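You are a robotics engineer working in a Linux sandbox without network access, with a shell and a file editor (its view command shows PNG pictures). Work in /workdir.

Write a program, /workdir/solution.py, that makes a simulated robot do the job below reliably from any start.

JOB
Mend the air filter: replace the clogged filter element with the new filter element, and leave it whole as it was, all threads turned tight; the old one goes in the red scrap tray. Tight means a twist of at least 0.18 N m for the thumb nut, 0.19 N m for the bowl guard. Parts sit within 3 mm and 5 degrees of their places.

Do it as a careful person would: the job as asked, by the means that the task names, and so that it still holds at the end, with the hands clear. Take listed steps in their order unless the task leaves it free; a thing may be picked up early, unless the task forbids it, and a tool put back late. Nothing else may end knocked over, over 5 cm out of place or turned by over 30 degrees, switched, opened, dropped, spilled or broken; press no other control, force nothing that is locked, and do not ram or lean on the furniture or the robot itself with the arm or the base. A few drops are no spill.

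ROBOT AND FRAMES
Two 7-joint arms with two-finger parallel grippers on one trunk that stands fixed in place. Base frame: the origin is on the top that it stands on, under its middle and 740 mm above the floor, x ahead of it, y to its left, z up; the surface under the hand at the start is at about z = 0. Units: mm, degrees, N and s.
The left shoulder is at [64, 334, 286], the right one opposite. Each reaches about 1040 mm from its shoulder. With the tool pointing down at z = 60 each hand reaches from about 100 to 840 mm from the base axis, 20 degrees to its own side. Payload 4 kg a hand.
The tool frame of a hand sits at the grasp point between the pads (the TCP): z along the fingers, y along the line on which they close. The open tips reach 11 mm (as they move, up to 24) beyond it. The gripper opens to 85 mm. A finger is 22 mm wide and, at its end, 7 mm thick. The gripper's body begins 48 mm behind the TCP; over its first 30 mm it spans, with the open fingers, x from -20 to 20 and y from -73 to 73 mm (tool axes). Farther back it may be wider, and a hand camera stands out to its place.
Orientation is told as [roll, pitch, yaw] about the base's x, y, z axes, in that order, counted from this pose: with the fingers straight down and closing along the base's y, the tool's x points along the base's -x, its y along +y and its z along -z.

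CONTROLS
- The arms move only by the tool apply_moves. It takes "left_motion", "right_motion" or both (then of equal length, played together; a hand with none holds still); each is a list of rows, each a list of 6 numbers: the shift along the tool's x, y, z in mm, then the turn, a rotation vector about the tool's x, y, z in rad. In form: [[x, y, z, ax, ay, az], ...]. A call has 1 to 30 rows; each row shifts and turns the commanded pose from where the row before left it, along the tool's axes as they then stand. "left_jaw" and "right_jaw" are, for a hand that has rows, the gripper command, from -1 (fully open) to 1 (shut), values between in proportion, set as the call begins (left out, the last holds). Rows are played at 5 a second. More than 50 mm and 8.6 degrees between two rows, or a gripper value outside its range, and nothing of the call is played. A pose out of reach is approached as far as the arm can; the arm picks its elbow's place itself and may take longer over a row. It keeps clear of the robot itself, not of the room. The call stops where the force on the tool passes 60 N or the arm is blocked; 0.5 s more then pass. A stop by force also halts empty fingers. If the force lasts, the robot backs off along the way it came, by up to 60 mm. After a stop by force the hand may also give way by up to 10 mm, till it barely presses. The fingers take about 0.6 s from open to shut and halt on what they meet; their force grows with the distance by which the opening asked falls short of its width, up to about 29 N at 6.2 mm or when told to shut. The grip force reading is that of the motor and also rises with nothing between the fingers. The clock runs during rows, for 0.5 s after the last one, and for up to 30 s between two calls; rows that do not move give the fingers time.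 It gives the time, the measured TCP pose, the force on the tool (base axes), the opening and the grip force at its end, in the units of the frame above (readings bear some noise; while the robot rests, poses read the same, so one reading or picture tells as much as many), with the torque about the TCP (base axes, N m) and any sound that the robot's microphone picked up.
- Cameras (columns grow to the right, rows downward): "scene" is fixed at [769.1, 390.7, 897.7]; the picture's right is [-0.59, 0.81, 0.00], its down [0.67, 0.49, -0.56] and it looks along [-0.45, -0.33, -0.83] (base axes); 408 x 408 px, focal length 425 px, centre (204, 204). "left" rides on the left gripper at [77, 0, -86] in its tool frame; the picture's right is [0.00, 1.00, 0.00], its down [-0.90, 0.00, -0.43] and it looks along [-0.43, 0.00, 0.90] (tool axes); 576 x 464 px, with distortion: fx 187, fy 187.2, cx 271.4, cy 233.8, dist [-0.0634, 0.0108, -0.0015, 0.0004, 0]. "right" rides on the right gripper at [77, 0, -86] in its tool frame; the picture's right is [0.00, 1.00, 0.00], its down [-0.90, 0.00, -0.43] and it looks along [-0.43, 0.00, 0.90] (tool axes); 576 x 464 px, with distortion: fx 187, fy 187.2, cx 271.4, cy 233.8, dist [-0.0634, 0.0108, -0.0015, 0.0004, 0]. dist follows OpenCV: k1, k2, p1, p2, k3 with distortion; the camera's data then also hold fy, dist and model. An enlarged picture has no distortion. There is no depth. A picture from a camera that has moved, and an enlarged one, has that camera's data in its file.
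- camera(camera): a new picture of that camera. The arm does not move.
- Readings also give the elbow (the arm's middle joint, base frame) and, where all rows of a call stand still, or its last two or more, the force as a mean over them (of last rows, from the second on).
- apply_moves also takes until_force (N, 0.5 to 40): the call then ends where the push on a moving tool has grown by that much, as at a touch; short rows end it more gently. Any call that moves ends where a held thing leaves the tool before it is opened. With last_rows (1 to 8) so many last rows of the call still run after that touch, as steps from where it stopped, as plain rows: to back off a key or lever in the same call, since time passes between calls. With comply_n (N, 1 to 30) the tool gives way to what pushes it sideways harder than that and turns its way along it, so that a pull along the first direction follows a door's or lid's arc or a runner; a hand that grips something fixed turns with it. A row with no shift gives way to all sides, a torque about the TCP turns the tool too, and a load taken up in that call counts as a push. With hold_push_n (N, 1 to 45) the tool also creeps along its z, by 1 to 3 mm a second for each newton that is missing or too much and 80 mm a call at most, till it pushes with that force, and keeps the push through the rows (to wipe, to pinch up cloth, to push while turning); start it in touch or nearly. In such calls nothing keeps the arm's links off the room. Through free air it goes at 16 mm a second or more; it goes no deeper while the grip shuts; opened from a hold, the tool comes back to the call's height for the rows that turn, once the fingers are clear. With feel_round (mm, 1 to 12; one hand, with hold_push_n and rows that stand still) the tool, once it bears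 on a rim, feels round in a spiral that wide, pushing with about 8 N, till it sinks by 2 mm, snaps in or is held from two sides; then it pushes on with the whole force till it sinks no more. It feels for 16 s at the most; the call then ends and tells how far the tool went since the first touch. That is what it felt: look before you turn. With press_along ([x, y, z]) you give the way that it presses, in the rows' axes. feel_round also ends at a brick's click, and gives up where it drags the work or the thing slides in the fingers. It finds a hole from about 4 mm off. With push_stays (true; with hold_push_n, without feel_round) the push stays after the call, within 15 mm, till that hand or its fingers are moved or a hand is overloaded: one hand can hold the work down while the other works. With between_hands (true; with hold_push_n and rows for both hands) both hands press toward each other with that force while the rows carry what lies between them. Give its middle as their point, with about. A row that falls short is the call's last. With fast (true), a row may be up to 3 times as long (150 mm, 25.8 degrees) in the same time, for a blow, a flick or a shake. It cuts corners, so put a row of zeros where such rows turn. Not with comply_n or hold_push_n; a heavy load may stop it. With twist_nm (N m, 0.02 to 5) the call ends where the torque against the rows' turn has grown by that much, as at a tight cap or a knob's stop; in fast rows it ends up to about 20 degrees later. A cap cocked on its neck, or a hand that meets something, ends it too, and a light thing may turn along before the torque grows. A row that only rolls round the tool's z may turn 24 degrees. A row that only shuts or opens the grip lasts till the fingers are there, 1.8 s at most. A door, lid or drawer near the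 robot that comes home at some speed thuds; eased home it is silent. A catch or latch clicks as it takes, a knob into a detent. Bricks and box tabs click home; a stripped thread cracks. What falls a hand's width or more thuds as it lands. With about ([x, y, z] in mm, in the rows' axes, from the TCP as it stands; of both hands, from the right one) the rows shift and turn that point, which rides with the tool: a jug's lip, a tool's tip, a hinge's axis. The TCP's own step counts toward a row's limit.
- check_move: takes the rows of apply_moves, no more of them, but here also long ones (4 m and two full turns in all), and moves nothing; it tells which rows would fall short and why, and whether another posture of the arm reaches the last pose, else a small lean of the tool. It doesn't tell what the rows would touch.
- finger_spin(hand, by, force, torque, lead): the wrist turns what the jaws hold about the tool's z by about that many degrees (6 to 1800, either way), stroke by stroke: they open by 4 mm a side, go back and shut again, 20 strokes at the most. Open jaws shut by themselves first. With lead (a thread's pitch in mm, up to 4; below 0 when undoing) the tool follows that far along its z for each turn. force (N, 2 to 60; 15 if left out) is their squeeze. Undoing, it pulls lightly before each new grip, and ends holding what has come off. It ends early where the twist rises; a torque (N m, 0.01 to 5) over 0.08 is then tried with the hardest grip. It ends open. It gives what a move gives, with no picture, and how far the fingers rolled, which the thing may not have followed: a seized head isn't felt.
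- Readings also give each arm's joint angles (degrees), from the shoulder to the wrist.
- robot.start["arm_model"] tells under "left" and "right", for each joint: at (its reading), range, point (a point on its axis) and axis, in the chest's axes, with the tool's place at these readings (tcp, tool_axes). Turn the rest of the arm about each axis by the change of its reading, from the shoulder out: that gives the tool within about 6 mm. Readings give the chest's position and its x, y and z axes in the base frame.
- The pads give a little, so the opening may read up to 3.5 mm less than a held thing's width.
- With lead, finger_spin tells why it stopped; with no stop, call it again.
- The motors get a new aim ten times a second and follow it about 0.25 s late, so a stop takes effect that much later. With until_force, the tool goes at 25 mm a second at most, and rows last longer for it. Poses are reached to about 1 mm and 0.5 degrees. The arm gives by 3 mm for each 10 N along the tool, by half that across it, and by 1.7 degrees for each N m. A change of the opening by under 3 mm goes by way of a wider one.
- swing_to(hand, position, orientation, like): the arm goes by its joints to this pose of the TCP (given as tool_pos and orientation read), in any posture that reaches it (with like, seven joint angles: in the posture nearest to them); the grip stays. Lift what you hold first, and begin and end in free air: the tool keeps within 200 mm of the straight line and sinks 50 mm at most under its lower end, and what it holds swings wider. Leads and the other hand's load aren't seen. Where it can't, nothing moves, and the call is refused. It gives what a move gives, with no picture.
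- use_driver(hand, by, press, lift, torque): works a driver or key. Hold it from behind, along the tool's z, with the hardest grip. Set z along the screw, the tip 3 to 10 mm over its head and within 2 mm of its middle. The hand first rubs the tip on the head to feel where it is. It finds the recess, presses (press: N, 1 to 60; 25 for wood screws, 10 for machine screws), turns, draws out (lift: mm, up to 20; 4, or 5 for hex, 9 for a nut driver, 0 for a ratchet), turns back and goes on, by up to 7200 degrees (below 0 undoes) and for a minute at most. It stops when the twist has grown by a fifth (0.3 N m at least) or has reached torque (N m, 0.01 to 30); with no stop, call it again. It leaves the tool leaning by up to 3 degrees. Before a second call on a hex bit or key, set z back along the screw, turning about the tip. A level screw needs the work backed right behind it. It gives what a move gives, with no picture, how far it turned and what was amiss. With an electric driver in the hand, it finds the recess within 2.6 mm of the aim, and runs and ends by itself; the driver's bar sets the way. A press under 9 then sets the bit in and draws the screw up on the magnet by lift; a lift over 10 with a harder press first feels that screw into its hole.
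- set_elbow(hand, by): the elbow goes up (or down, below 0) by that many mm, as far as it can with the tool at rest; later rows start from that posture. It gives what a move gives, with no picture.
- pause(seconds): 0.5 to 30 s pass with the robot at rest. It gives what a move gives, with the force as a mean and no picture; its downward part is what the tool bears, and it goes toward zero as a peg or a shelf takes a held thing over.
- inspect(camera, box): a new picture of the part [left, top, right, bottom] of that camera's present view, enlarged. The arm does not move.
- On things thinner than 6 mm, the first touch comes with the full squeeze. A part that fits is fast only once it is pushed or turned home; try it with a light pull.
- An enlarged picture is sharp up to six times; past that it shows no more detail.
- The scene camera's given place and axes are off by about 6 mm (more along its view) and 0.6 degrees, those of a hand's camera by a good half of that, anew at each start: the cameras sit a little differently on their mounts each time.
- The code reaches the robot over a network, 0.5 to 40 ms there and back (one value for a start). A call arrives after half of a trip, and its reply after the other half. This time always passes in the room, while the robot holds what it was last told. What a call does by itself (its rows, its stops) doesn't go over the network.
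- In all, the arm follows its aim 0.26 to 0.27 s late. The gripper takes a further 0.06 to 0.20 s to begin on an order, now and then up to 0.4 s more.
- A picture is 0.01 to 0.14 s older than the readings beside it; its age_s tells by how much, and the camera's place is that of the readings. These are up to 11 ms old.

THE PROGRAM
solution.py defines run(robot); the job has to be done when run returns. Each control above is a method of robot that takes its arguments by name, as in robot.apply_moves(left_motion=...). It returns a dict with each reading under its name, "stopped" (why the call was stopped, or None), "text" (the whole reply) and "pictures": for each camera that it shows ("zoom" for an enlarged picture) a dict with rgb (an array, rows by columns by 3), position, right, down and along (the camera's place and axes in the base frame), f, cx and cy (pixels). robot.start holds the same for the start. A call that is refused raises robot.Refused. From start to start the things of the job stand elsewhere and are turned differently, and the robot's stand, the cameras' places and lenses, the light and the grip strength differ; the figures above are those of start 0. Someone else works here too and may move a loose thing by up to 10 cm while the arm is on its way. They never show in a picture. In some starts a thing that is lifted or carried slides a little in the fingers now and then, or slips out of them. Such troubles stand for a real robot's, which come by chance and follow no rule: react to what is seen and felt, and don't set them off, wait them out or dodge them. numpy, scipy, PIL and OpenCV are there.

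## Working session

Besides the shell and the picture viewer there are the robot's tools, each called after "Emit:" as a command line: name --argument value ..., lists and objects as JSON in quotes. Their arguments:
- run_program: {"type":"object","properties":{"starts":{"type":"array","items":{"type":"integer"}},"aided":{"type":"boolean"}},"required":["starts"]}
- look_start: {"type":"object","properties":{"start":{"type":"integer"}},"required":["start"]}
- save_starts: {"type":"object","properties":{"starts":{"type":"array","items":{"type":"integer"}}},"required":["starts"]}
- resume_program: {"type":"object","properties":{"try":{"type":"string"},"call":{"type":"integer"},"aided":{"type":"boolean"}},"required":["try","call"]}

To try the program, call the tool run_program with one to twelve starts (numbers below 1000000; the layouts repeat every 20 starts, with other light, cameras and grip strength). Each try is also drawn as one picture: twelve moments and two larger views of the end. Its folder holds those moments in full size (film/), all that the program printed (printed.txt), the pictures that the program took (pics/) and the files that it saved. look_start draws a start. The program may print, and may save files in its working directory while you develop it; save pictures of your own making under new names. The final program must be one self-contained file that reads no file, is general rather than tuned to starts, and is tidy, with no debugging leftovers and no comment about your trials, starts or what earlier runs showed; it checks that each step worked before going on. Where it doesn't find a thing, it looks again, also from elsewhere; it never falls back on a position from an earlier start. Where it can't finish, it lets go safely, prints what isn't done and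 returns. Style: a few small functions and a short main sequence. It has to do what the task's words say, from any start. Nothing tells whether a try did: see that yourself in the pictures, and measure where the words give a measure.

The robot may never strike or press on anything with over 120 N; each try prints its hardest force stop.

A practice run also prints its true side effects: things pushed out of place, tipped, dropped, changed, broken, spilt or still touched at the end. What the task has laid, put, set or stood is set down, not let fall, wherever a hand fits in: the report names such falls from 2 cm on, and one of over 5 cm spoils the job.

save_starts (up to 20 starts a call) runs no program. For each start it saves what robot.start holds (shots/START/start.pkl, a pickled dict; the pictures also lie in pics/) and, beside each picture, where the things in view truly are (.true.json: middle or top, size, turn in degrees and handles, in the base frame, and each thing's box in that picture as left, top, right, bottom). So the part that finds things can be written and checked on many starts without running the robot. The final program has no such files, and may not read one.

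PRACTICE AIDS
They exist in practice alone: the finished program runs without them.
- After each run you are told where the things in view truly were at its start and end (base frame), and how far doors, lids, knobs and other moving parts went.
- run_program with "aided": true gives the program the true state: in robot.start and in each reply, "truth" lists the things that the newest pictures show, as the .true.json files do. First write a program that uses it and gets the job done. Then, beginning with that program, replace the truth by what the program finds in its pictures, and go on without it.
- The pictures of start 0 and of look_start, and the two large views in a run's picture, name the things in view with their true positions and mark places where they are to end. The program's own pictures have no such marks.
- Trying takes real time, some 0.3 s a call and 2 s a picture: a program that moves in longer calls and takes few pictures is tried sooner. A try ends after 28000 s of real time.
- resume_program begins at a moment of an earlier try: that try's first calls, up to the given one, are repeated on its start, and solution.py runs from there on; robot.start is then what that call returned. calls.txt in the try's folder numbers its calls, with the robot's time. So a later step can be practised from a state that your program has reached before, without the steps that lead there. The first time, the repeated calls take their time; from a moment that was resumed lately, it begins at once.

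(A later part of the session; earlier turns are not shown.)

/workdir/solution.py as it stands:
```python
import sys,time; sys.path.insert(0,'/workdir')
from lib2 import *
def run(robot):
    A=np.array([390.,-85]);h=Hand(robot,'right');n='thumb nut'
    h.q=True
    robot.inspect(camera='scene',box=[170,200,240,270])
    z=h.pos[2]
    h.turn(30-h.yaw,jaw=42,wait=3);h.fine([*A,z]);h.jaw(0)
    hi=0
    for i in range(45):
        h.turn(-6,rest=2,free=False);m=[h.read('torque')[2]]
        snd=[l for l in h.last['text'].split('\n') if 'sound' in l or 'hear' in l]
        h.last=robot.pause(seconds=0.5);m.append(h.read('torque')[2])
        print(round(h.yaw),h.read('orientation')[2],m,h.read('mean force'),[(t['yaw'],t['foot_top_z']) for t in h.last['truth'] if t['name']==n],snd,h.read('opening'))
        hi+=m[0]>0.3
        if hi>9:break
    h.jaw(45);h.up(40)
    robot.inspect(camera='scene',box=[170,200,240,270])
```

View /workdir/v/a.png

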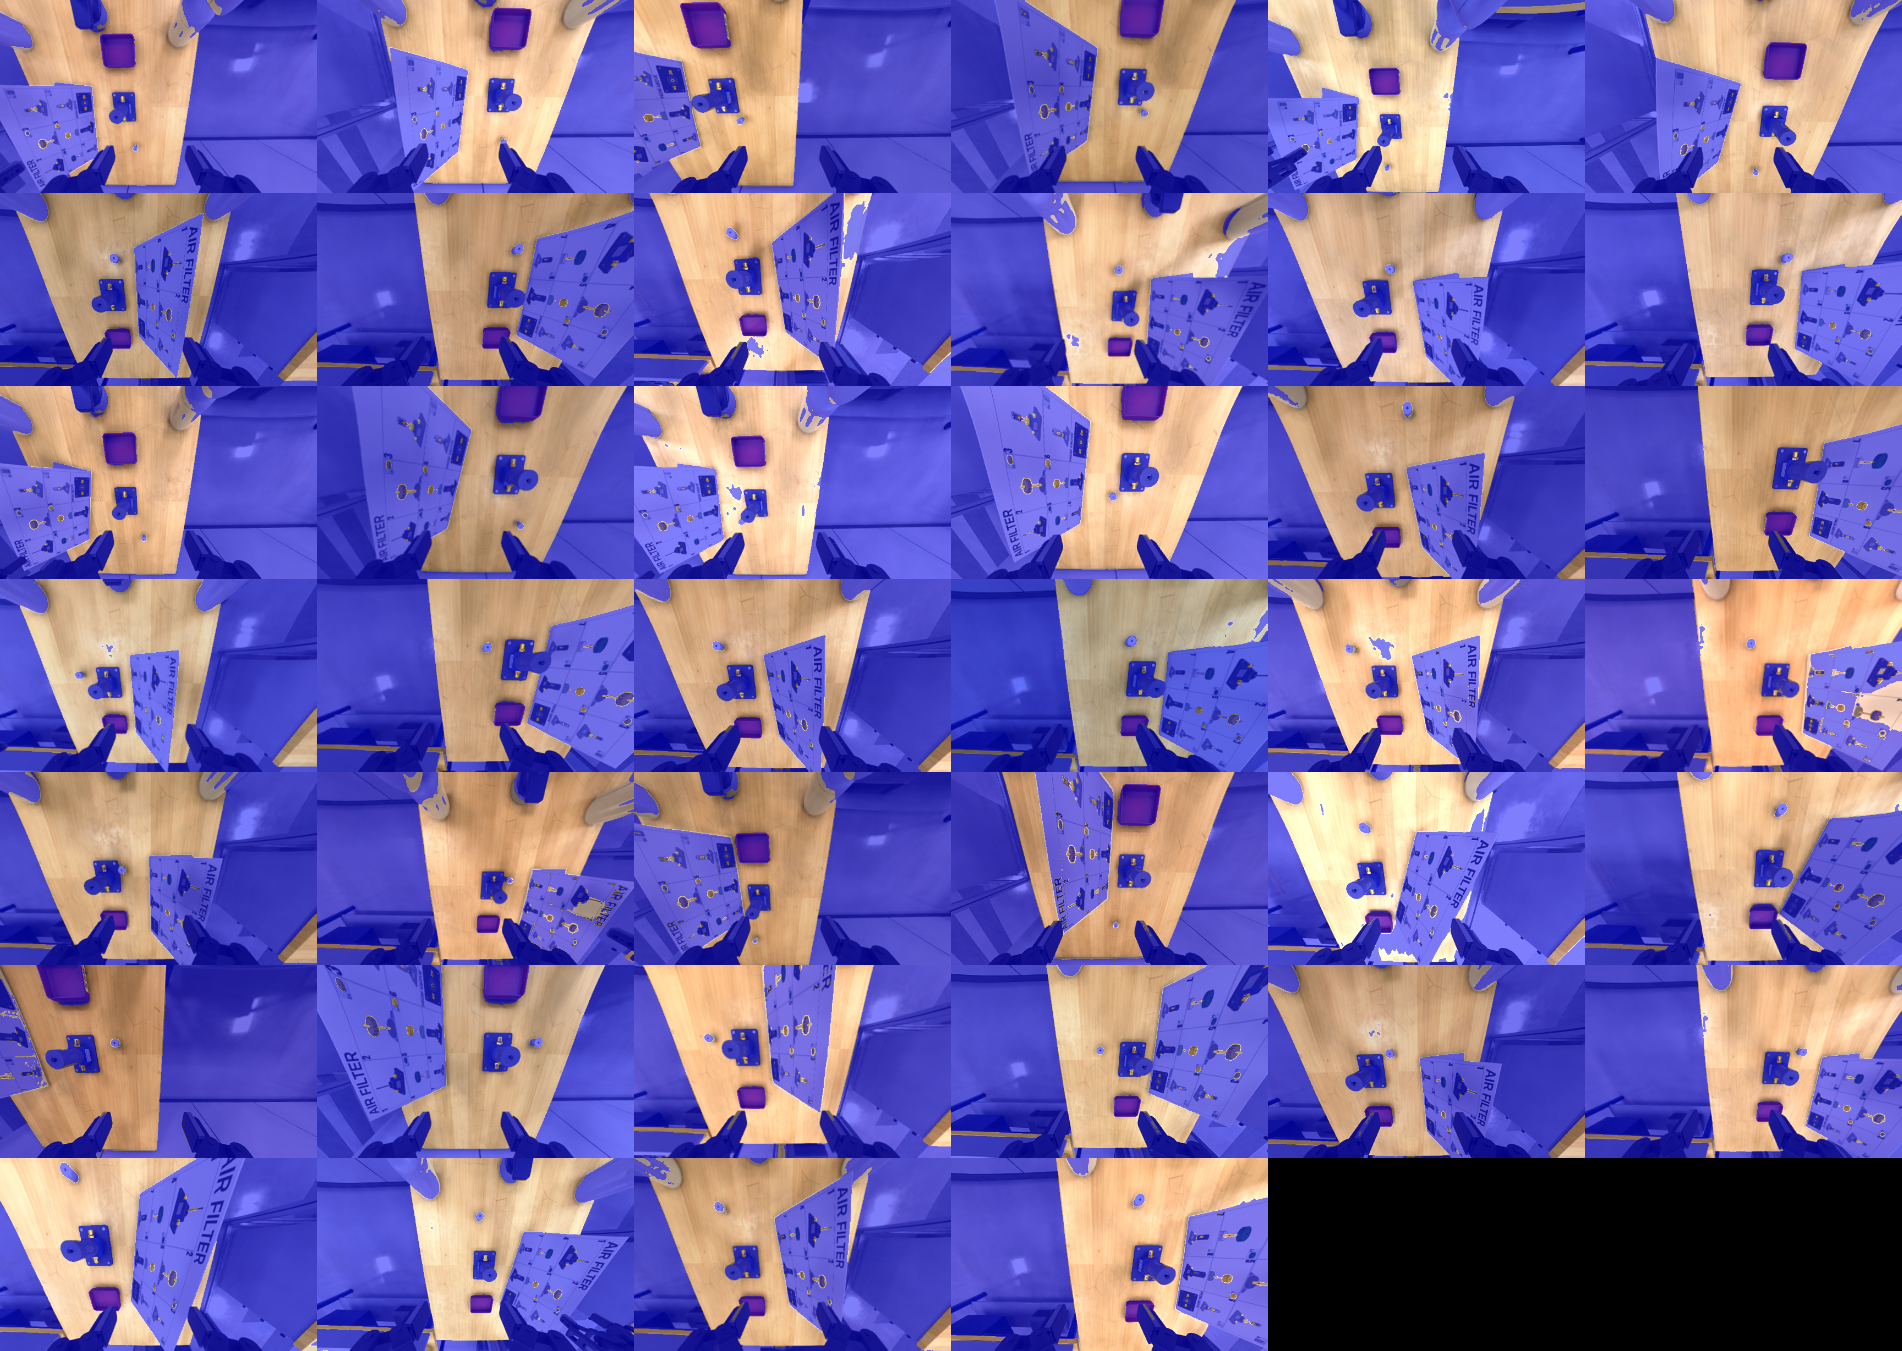

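```bash
cd /workdir; cat runs/014_start4/solution.py | sed -n 8,80p; head -c 5500 runs/014_start4/printed.txt; echo; echo ======; cat runs/015_start4/solution.py | sed -n 8,80p; head -c 6000 runs/015_start4/printed.txt
```

```text
    z=h.pos[2]
    h.turn(-60,hold_push_n=4,twist_nm=0.2,free=False);T(h.last,[n])
    h.turn(cw-h.yaw,-0.6,twist_nm=0.2,free=False);T(h.last,[n]);done=290
    while done<2160-60:
        h.turn(ccw-h.yaw,z-done/360-h.aim[2],jaw=42,wait=3)
        if np.linalg.norm(h.pos[:2]-A)>1.2:h.fine([*A,z-done/360])
        d=min(290,2100-done)
        h.turn(-d,-d/360,jaw=0,wait=3,twist_nm=0.2,free=False);T(h.last,[n]);done+=ccw-h.yaw
        if done>2095:break
    h.q=True
    for i in range(40):
        h.turn(-3 if i<12 else -2,rest=2,free=False);print(round(h.yaw),h.read('orientation')[2],h.read('torque')[2],[t['yaw'] for t in h.last['truth'] if t['name']==n],h.last['text'].count('sound'),end=' | ')
        if h.read('torque')[2]>0.6:break
    print();h.q=False
    h.jaw(42);h.jaw(0)
    for i in range(8):
        h.turn(2,rest=2,free=False);print(h.read('torque')[2],[t['yaw'] for t in h.last['truth'] if t['name']==n],end=' | ')
    print()
    h.turn(30,step=5,free=False)
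    h.turn(-56,step=2,free=False,twist_nm=0.2);T(h.last,[n])
    h.play([],rest=2,free=False)
    h.turn(-10,step=0.5,free=False,twist_nm=0.3);T(h.last,[n])
    h.play([],rest=2,free=False)
235.1 [389.8, -83.4, 183.4] [-0.2, -0.5, 29.7] F [-0.5, -0.8, -1.5] M [0.02, -0.01, 0.01] op 27.1 29.9  {}
235.8 [390.0, -83.7, 170.1] [-0.2, -0.5, 29.8] F [-0.3, -0.5, 0.6] M [-0.01, 0.0, -0.01] op 27.1 30.2  {}
236.6 [391.1, -84.2, 172.2] [-0.2, -0.5, 29.8] F [-1.0, 0.4, -1.2] M [0.01, 0.02, 0.02] op 27.1 29.8  {}
237.3 [390.4, -85.1, 172.1] [-0.2, -0.5, 29.8] F [-0.9, 0.0, -0.7] M [0.0, 0.03, 0.04] op 27.1 29.6  {}
   T thumb nut [391.0, -85.0, 152.0] -90.0 0 [145.0, 159.0]
238.8 [389.4, -85.3, 161.4] [0.1, -0.2, 29.8] F [0.2, 1.4, 1.0] M [-0.04, -0.03, 0.0] op 27.1 29.6 stopped in row 5 (right hand): the force on the tool changed {}
   T thumb nut [390.0, -85.0, 141.0] -90.0 0 [134.0, 148.0]
240.9 [389.2, -84.7, 161.1] [0.1, 0.0, -30.0] F [-3.1, -0.7, 5.2] M [-0.02, -0.01, 0.03] op 27.1 29.4  {}
   T thumb nut [390.0, -85.0, 141.0] -150.0 0 [134.0, 148.0]
244.2 [390.0, -86.0, 160.1] [-0.4, -0.4, 100.0] F [-1.0, -0.1, 3.2] M [0.09, -0.01, 0.04] op 27.1 29.7  {}
   T thumb nut [390.0, -85.0, 140.0] -19.0 0 [133.0, 147.0]
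250.1 [391.0, -85.5, 157.8] [0.3, -0.1, 30.1] F [-0.5, -0.6, -1.0] M [0.07, 0.02, 0.0] op 42.4 0.1  {}
255.1 [390.0, -85.1, 157.5] [-0.2, -0.2, 99.8] F [-0.9, -1.9, -1.0] M [0.11, -0.05, -0.06] op 26.2 30.4  {}
   T thumb nut [390.0, -85.0, 139.0] 53.0 0 [132.0, 146.0]
260.1 [390.1, -85.4, 157.3] [0.0, -0.4, 30.3] F [-0.5, -0.3, -0.1] M [0.02, -0.01, 0.0] op 42.0 0.0  {}
265.4 [390.1, -85.4, 155.7] [-0.3, -0.5, 100.0] F [0.6, 2.0, 1.5] M [0.11, -0.09, -0.03] op 27.4 30.1  {}
   T thumb nut [390.0, -85.0, 138.0] 122.0 0 [131.0, 146.0]
270.5 [390.9, -85.5, 156.3] [0.4, 0.0, 30.1] F [-1.1, 0.1, 0.0] M [-0.01, -0.03, 0.01] op 42.1 0.1  {}
275.8 [390.1, -85.0, 155.7] [-0.2, -0.2, 99.9] F [-3.0, 1.2, 1.0] M [0.1, 0.04, 0.03] op 27.3 29.9  {}
   T thumb nut [390.0, -85.0, 138.0] -168.0 0 [131.0, 145.0]
280.9 [390.3, -85.4, 153.6] [0.3, -0.1, 30.1] F [0.2, 0.5, 0.3] M [0.01, -0.01, -0.06] op 42.3 0.1  {}
286.0 [390.0, -84.5, 152.9] [-0.2, -0.2, 99.6] F [-2.1, 1.0, 0.7] M [0.16, 0.02, 0.03] op 26.8 29.4  {}
   T thumb nut [390.0, -85.0, 137.0] -97.0 0 [130.0, 144.0]
291.1 [390.6, -85.0, 152.9] [0.1, -0.1, 29.9] F [-0.1, 0.3, -0.2] M [-0.01, 0.01, 0.0] op 41.7 0.0  {}
296.4 [390.0, -84.7, 152.1] [-0.1, 0.0, 99.8] F [-2.4, -0.7, 0.8] M [0.02, 0.08, -0.01] op 27.2 30.3  {}
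   T thumb nut [390.0, -85.0, 136.0] -28.0 0 [129.0, 143.0]
301.4 [389.2, -85.5, 151.8] [0.1, -0.2, 30.1] F [-0.4, 0.2, -0.3] M [-0.02, -0.01, 0.01] op 41.7 0.1  {}
306.6 [390.2, -86.4, 151.3] [-0.3, -0.1, 99.6] F [1.9, -5.0, 0.0] M [-0.04, 0.11, 0.01] op 26.9 29.7  {}
   T thumb nut [390.0, -85.0, 135.0] 42.0 0 [128.0, 142.0]
312.9 [390.3, -84.1, 150.8] [0.1, -0.4, 30.4] F [0.3, -0.2, 0.3] M [0.0, 0.01, 0.02] op 42.6 0.1  {}
315.3 [390.3, -85.4, 150.0] [0.0, 0.1, -40.2] F [1.9, 1.2, -0.6] M [0.03, 0.1, -0.02] op 26.8 29.6  {}
   T thumb nut [390.0, -85.0, 135.0] -28.0 0 [128.0, 142.0]
-43 -43.3 0.01 [-31.0] 0 | -46 -46.2 0.0 [-34.0] 0 | -49 -49.2 0.03 [-37.0] 0 | -52 -52.2 0.04 [-40.0] 0 | -55 -55.0 0.0 [-42.0] 0 | -58 -58.1 -0.02 [-45.0] 0 | -61 -61.0 -0.04 [-48.0] 0 | -64 -64.1 0.03 [-51.0] 0 | -67 -67.1 -0.03 [-54.0] 0 | -70 -70.0 0.03 [-57.0] 0 | -73 -73.0 0.02 [-60.0] 0 | -76 -75.9 0.04 [-63.0] 0 | -78 -77.9 0.02 [-65.0] 0 | -80 -80.2 0.0 [-67.0] 0 | -82 -82.2 0.04 [-69.0] 0 | -84 -83.9 0.04 [-71.0] 0 | -86 -86.1 0.03 [-73.0] 0 | -88 -88.1 0.06 [-75.0] 0 | -90 -90.1 0.08 [-77.0] 0 | -92 -92.0 0.01 [-79.0] 0 | -94 -93.9 0.11 [-81.0] 0 | -96 -95.8 0.1 [-83.0] 0 | -98 -97.9 0.07 [-85.0] 0 | -100 -100.0 0.08 [-87.0] 0 | -102 -101.8 0.08 [-89.0] 0 | -104 -103.7 0.13 [-91.0] 0 | -106 -105.9 0.12 [-93.0] 0 | -108 -107.8 0.1 [-95.0] 0 | -110 -109.7 0.13 [-97.0] 0 | -112 -111.7 0.18 [-98.0] 0 | -114 -113.8 0.16 [-100.0] 0 | -116 -115.7 0.26 [-102.0] 0 | -118 -117.5 0.31 [-103.0] 0 | -120 -119.7 0.36 [-104.0] 0 | -122 -121.5 0.32 [-106.0] 0 | -124 -123.6 0.36 [-107.0] 0 | -126 -125.4 0.19 [-109.0] 0 | -128 -127.5 0.31 [-110.0] 0 | -130 -129.3 0.31 [-111.0] 0 | -132 -131.6 0.18 [-113.0] 0 | 
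363.1 [389.7, -86.0, 149.6] [0.0, -0.1, -132.2] F [0.28, -0.05, -0.53] M [-0.03, -0.06, -0.04] op 42.0 0.0  {}
364.3 [389.5, -85.8, 149.6] [0.0, -0.1, -132.1] F [-0.75, 0.4, 0.15] M [-0.08, -0.05, 0.26] op 26.8 30.0  {}
365.4 [389.6, -85.7, 149.7] [0.0, -0.1, -130.4] F [-0.06, 0.89, 0.24] M [0.16, 0.13, -0.05] op 26.8 29.7  {}
-0.05 [-113.0] | 366.5 [389.8, -85.5, 149.6] [0.0, -0.1, -128.5] F [-1.59, 2.01, -0.12] M [0.07, 0.03, -0.09] op 26.4 30.1  {}
-0.09 [-113.0] | 367.7 [389.8, -85.4, 149.8] [0.0, -0.1, -126.9] F [-0.62, 1.48, 0.12] M [-0.02, 0.04, -0.37] op 26.4 29.3  {}
-0.37 [-112.0] | 368.8 [389.7, -85.6, 149.8] [0.0, -0.1, -124.9] F [-0.13, -0.03, 0.01] M [0.01, 0.08, -0.45] op 26.8 30.5  {}
-0.45 [-112.0] | 369.9 [389.7, -85.6, 149.8] [0.0, -0.1, -122.5] F [-2.56, 1.13, 0.52] M [-0.05, -0.21, -0.08] op 26.8 29.5  {}
-0.08 [-110.0] | 371.1 [389.8, -85.6, 149.8] [-0.1, -0.1, -120.4] F [-1.86, 0.73, 0.71] M [0.08, 0.0, -0.38] op 26.8 30.1  {}
-0.38 [-108.0] | 372.2 [389.8, -85.6, 149.8] [0.0, -0.1, -118.6] F [-0.61, 0.48, 0.11] M [0.0, 0.24, -0.22] op 26.8 29.7  {}
-0.22 [-106.0] | 373.4 [389.8, -85.6, 149.8] [0.0, -0.1, -116.6] F [-0.09, 0.09, 0.41] M [-0.07, 0.21, -0.18] op 26.8 29.6  {}
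-0.18 [-104.0] | 
375.9 [390.1, -85.7, 149.9] [0.0, -0.1, -86.0] F [0.5, 1.1, -2.6] M [0.03, 0.0, 0.08] op 26.8 29.7  {}
381.7 [389.9, -85.4, 149.9] [0.2, -0.3, -108.4] F [-0.7, -0.8, 0.1] M [0.05, 0.06, -0.12] op 26.3 29.5 stopped in row 12 (righ
======
    h.go([*A,200],jaw=55);h.fine([*A,141.5]);h.jaw(0);h.up(30,step=5)
    for off,how in (([1.2,0],'feel'),([0,1.5],'spiral'),([-2.8,0],'feel'),([2,2],'spiral'),([-1.0,-1.0],'push')):
        h.q=True;h.fine([*(A+off),170],tol=0.5);h.q=False;print(off,how)
        h.up(-33,step=4.5,until_force=5,free=False);T(h.last,['baffle'])
        if h.pos[2]>143:
            if how=='feel':
                h.play([],rest=2,hold_push_n=5,feel_round=3,free=False);print(h.last['text'].split('\n')[-1])
            elif how=='spiral':
                t=np.linspace(0,1,25)[1:]
                h.play([(h.aim+[3*k*np.cos(k*6*np.pi),3*k*np.sin(k*6*np.pi),0],h.yaw) for k in t]+[(h.aim.copy(),h.yaw)],hold_push_n=4,free=False)
            else: h.up(-12,step=2,until_force=15,free=False)
            T(h.last,['baffle'])
        h.q=True;h.aim[:2]=h.pos[:2];h.up(170-h.pos[2],step=5,free=False)
    h.fine([*A,170]);h.up(-29,step=4.5,until_force=5,free=False);h.jaw(55);h.up(50);T(h.last,['baffle'])
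    h.go([300,-220,200]);h.fine([*N[:2],27]);h.jaw(0);h.up(160)
    h.go([*A,185],ccw);h.fine([*A,172]);T(h.last,[n])
    h.go([*A,150],step=4.5,until_force=5,free=False);T(h.last,[n])
    z=h.pos[2]
    h.turn(-60,hold_push_n=4,twist_nm=0.2,free=False);T(h.last,[n])
    h.turn(cw-h.yaw,-0.6,twist_nm=0.2,free=False);T(h.last,[n]);done=290
    while done<2160-60:
        h.turn(ccw-h.yaw,z-done/360-h.aim[2],jaw=42,wait=3)
        if np.linalg.norm(h.pos[:2]-A)>1.2:h.fine([*A,z-done/360])
        d=min(290,2140-done)
        h.turn(-d,-d/360,jaw=0,wait=3,twist_nm=0.2,free=False);done+=ccw-h.yaw
        if done>2095:break
    for i in range(30):
        h.turn(-4,rest=2,free=False);m=[h.read('torque')[2]]
        if i>5:
            for j in range(2): h.last=robot.pause(seconds=0.5);m.append(h.read('torque')[2])
        print(round(h.yaw),h.read('orientation')[2],m,[t['yaw'] for t in h.last['truth'] if t['name']==n],h.last.get('sound',''),h.read('opening'))
    h.jaw(45);h.up(40)
[1.2, 0] feel
252.4 [390.8, -84.4, 151.5] [-0.2, 0.0, -134.8] F [-0.5, 0.4, 0.1] M [-0.03, 0.0, 0.02] op 37.5 29.7 stopped in row 7 (right hand): the force on the tool changed {}
   T baffle disc [391.0, -84.0, 132.0] 0.0 0 [126.0, 138.0]
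256.9 [390.1, -84.1, 141.7] [0.1, 0.1, -135.0] F [-0.59, -0.14, 3.61] M [0.02, -0.05, 0.02] op 37.5 29.5 stopped in row 2 (right hand): it sank and bears again, or i {'the right tool went since the first touch': [-0.6, 0.3, -10.0]}
stopped in row 2 (right hand): it sank and bears again, or is held from two sides; the commanded pose is now the measured one
   T baffle disc [390.0, -84.0, 122.0] 0.0 0 [116.0, 128.0]
[0, 1.5] spiral
261.6 [390.2, -84.2, 141.8] [0.1, 0.0, -135.0] F [0.1, 0.1, -0.5] M [0.03, 0.05, 0.01] op 37.5 29.6 stopped in row 8 (right hand): the force on the tool changed {}
   T baffle disc [390.0, -84.0, 122.0] 0.0 0 [116.0, 128.0]
[-2.8, 0] feel
265.2 [388.2, -84.8, 165.5] [0.1, 0.0, -135.0] F [0.8, -1.6, 1.2] M [0.0, 0.02, 0.01] op 37.5 29.4 stopped in row 3 (right hand): the force on the tool changed {}
   T baffle disc [388.0, -85.0, 146.0] 0.0 0 [140.0, 152.0]
270.7 [389.4, -84.7, 141.5] [0.1, 0.2, -134.9] F [0.02, -0.13, 2.06] M [-0.02, 0.0, 0.01] op 37.5 30.0 stopped in row 2 (right hand): it sank and bears again, or i {'the right tool went since the first touch': [1.7, -0.1, -24.0]}
stopped in row 2 (right hand): it sank and bears again, or is held from two sides; the commanded pose is now the measured one
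   T baffle disc [389.0, -85.0, 122.0] 0.0 0 [116.0, 128.0]
[2, 2] spiral
278.8 [391.8, -81.9, 165.3] [0.1, 0.2, -134.9] F [-0.6, -0.6, 0.4] M [-0.01, -0.01, 0.0] op 37.5 30.2 stopped in row 3 (right hand): the force on the tool changed {}
   T baffle disc [392.0, -82.0, 146.0] 0.0 0 [140.0, 152.0]
284.3 [390.8, -84.3, 160.2] [0.1, -0.1, -134.9] F [-1.9, -2.8, -0.2] M [-0.03, 0.05, 0.03] op 37.5 29.4  {}
   T baffle disc [391.0, -84.0, 141.0] 0.0 0 [134.0, 147.0]
[-1.0, -1.0] push
291.5 [389.4, -85.1, 151.4] [0.0, 0.1, -134.9] F [-0.7, 0.5, 0.6] M [-0.06, 0.03, -0.02] op 37.5 29.7 stopped in row 7 (right hand): the force on the tool changed {}
   T baffle disc [389.0, -85.0, 132.0] 0.0 0 [126.0, 138.0]
293.0 [389.5, -85.1, 151.4] [0.0, 0.1, -134.9] F [0.5, 0.2, 0.5] M [0.0, 0.0, 0.01] op 37.5 29.9 stopped in row 5 (right hand): the force on the tool changed {}
   T baffle disc [389.0, -85.0, 132.0] 0.0 0 [126.0, 138.0]
   T baffle disc [389.0, -85.0, 122.0] 0.0 0 [116.0, 128.0]
   T thumb nut [390.0, -85.0, 152.0] -89.0 0 [145.0, 159.0]
   T thumb nut [390.0, -85.0, 141.0] -89.0 0 [134.0, 148.0]
   T thumb nut [390.0, -85.0, 141.0] -149.0 0 [134.0, 148.0]
   T thumb nut [390.0, -85.0, 140.0] -19.0 0 [133.0, 147.0]
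-84 -84.6 [0.02] [-72.0]  26.9
-88 -88.2 [-0.01] [-76.0]  26.9
-92 -92.0 [0.04] [-80.0]  26.9
-96 -95.9 [0.06] [-84.0]  26.9
-100 -99.9 [0.03] [-88.0]  26.9
-104 -103.9 [0.01] [-92.0]  26.9
-108 -107.9 [0.09, 0.01, 0.0] [-96.0]  26.9
-112 -111.8 [0.09, 0.02, 0.02] [-99.0]  26.9
-116 -115.7 [0.13, 0.08, 0.08] [-103.0]  26.9
-120 -119.9 [0.06, -0.01, 0.01] [-108.0]  26.9
-124 -123.8 [0.08, 0.03, -0.04] [-111.0]  26.9
-128 -127.8 [0.1, 0.04, 0.05] [-115.0]  26.9
-132 -131.7 [0.09, 0.12, 0.06] [-119.0]  26.9
-136 -135.9 [0.14, 0.12, 0.07] [-123.0]  26.9
-140 -139.7 [0.06, 0.06, 0.09] [-127.0]  26.9
-144 -143.7 [0.07, 0.09, 0.06] [-131.0]  26.9
-148 -147.7 [0.13, 0.06, 0.08] [-135.0]  26.9
-152 -152.0 [0.02, -0.05, 0.01] [-139.0]  26.9
-156 -156.0 [0.07, 0.07, -0.04] [-143.0]  26.9
-160 -159.8 [0.14, 0.09, 0.07] [-147.0]  26.9
-164 -164.1 [0.15, -0.07, -0.03] [-151.0]  26.6
-168 -167.8 [0.13, 0.08, -0.11] [-155.0]  26.6
-172 -172.1 [0.07, 0.05, -0.12] [-159.0]  26.6
-176 -175.9 [0.13, -0.01, 0.03] [-163.0]  26.6
-180 -180.0 [0.11, 0.01, 0.11] [-166.0]  26.6
-184 176.1 [0.15, 0.11, 0.1] [-170.0]  26.6
-188 171.9 [0.05, 0.05, -0.12] [-174.0]  26.6
-192 168.2 [0.06, 0.08, 0.02] [-177.0]  26.6
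-196 164.1 [0.15, -0.09, -0.01] [179.0]  26.6
-200 160.0 [0.2, -0.04, 0.1] [175.0]  26.6
```

```bash
cd /workdir; df -h . | tail -1; cat lib0.py; cat runs/*/printed.txt runs/*/calls.txt | grep -o -i -E "(stopped|commanded).*" | sed -E 's/[0-9]+(\.[0-9]+)?/N/g' | cut -c1-260 | sort | uniq -c | sort -rn | head -30; head -c 900 runs/013_start4/calls.txt; ls runs/013_start4/pics | head -5; cat runs/013_start4/pics/$(ls runs/013_start4/pics | grep json | sed -n 5p)
```

```text
/dev/vda        252G  1.6G   80G   2% /
import numpy as np
from scipy.spatial.transform import Rotation as Rot
from PIL import Image
R0=np.diag([-1.,1,-1])
def Rof(o): return Rot.from_euler('xyz',o,degrees=True).as_matrix()@R0
class H:
    def __init__(s,robot,hand):
        s.r=robot;s.h=hand;s.last=robot.start
    @property
    def p(s): return np.array(s.last[s.h+'_tool_pos'])
    @property
    def R(s): return Rof(s.last[s.h+'_orientation'])
    def go(s,p,R=None,jaw=None,step=40,**kw):
        p0,Ra=s.p,s.R
        if R is None:R=Ra
        p=np.array(p,float)
        rv=Rot.from_matrix(Ra.T@R).as_rotvec()
        n=int(max(1,np.ceil(np.linalg.norm(p-p0)/step),np.ceil(np.degrees(np.linalg.norm(rv))/8)))
        rows=[];Rc=Ra
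        for i in range(n):
            rows.append([*(Rc.T@(p-p0)/n),*(rv/n)]);Rc=Rc@Rot.from_rotvec(rv/n).as_matrix()
        for i in range(0,n,30):
            a={s.h+'_motion':[list(map(float,r)) for r in rows[i:i+30]]}
            if jaw is not None:a[s.h+'_jaw']=jaw
            s.last=s.r.apply_moves(**a,**kw)
        return s.last
def save(r,name):
    for k,p in r['pictures'].items(): Image.fromarray(p['rgb']).save(f'{name}_{k}.png')
def brief(r,h):
    keep=[l for l in r['text'].split('\n') if not l.startswith(('left' if h=='right' else 'right','chest')) and 'elbow' not in l]
    print(' | '.join(keep).replace(h+'_',''))
def truth(r,skip=('air filter leaflet','scrap')):
    for t in r.get('truth',[]):
        if t['name'] not in skip: print('   T',t['name'],t.get('centre'),t['size'],t['yaw'],t.get('tilt'),t.get('foot_top_z'))
def T(r,names):
    for t in r.get('truth',[]):
        if any(n in t['name'] for n in names): print('   T',t['name'],t.get('centre'),t['yaw'],t.get('tilt'),t.get('foot_top_z'))
def S(r,h='right'):
    print(r["clock"],r[h+"_tool_pos"],r[h+'_orientation'],'F',r.get(h+'_mean force',r[h+'_ft_force']),'M',r[h+'_torque'],'op',r[h+'_opening'],r[h+'_grip_force'],(r["stopped"] or "")[:60],{k:v for k,v in r.items() if not k.startswith(('left','right','chest','clock','text','truth','pictures','stopped'))})
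def mv(h,rows,jaw=None,**kw):
    a={h.h+'_motion':[list(map(float,r)) for r in rows]}
    if jaw is not None:a[h.h+'_jaw']=jaw
    h.last=h.r.apply_moves(**a,**kw); S(h.last,h.h); return h.last
Z=[0,0,0,0,0,0]
     23 stopped in row N (right hand): the force on the tool changed {}
     13 stopped in row N (right hand): the force on the tool passed  {'stops so far': 'N, the hardest at N N'}
      3 stopped in row N (right hand): the force on the tool changed {'stops so far': 'N, the hardest at N N'}
      2 stopped: the grip shut on nothing
      2 stopped: it turns too hard, or the strokes slip, at about N N m
      2 stopped in row N (right hand): the torque grew by the amount {}
      2 stopped in row N (right hand): the torque grew by the amoun {}
      2 stopped in row N (right hand): the force on the tool changed by as much as was asked; the commanded pose now lies on the row's line, as far along as the tool got {}
      2 stopped in row N (right hand): the force on the tool change {}
      2 stopped in row N (right hand): it sank and bears again, or is held from two sides; the commanded pose is now the measured one
      1 stopped'] and not ('until_force' in kw or 'twist_nm' in kw): raise RuntimeError(s.last['stopped'])
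      1 stopped': None, 'text': 'right hand would fall short: row N, N (row N: joint N, N at its end (N is at the shoulder); short by N mm and N degrees; another posture of the arm reaches the last pose)', 'right hand would fall short': 'row N, N (row N: joint N, N at
      1 stopped': None, 'text': 'every row is in reach', 'every row is in reach': '', 'pictures': {}}
      1 stopped', 'text', 'N times; it has an f, cx and cy of its own', 'truth', 'pictures'] {'zoom': ((N, N, N), [('position', array([N. , -N,  N])), ('right', array([N, N, N.    ])), ('down', array([ N, -N, -N ])), ('along', array([-N,  N , -N])), ('f', N), ('cx', N
      1 stopped in row N (right hand): the held thing left the tool; {'stops so far': 'N, the hardest at N N'}
      1 stopped in row N (right hand): the force on the tool passed its limit at N N (the readings are from after the stop); the commanded pose is now the measured one
      1 stopped in row N (right hand): the arm was blocked; the com {'stops so far': 'N, the hardest at N N'}
      1 stopped in row N (right hand): it sank and bears again, or i {'the right tool went since the first touch': [N, -N, -N]}
      1 stopped in row N (right hand): it sank and bears again, or i {'the right tool went since the first touch': [-N, N, -N]}
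1 2.5 s apply_moves
2 4.7 s apply_moves
3 4.7 s camera
4 5.8 s apply_moves
5 5.8 s inspect
6 9.2 s apply_moves
7 9.2 s inspect
8 11.7 s apply_moves
9 11.7 s inspect
10 14.3 s apply_moves
11 14.3 s inspect
12 16.5 s apply_moves
13 16.5 s camera
14 18.6 s apply_moves
15 19.7 s apply_moves
16 20.4 s apply_moves
17 21.2 s apply_moves
18 21.9 s apply_moves
19 22.6 s apply_moves
20 24.1 s apply_moves
21 26.0 s apply_moves
22 29.7 s apply_moves
23 31.0 s apply_moves
24 34.6 s apply_moves
25 35.3 s apply_moves
26 37.0 s apply_moves
27 40.6 s apply_moves
28 41.9 s apply_moves
29 45.5 s apply_moves
30 46.2 s apply_moves
31 48.3 s apply_moves
32 51.9 s apply_moves
33 53.5 s apply_moves
34 57.0 s apply_moves
35 57.8 s apply_moves
36 59.6 s apply_moves
37 63.2 s apply_moves
38 64.2 s apply_moves
39 65.2 s apply_moves
40 68.7 s apply_moves
41 69.7 s apply_moves
42 71.3 s apply_moves
43 74.8 s apply_mo163_zoom.json
163_zoom.png
170_zoom.json
170_zoom.png
173_zoom.json
{"position": [321.4, 55.6, 168.5], "right": [0.705, -0.7092, 0.0015], "down": [-0.6423, -0.6375, 0.4253], "along": [-0.3007, -0.3008, -0.905], "f": 1017.1, "cx": 276.4, "cy": 217.7, "age_s": 0.047}
```

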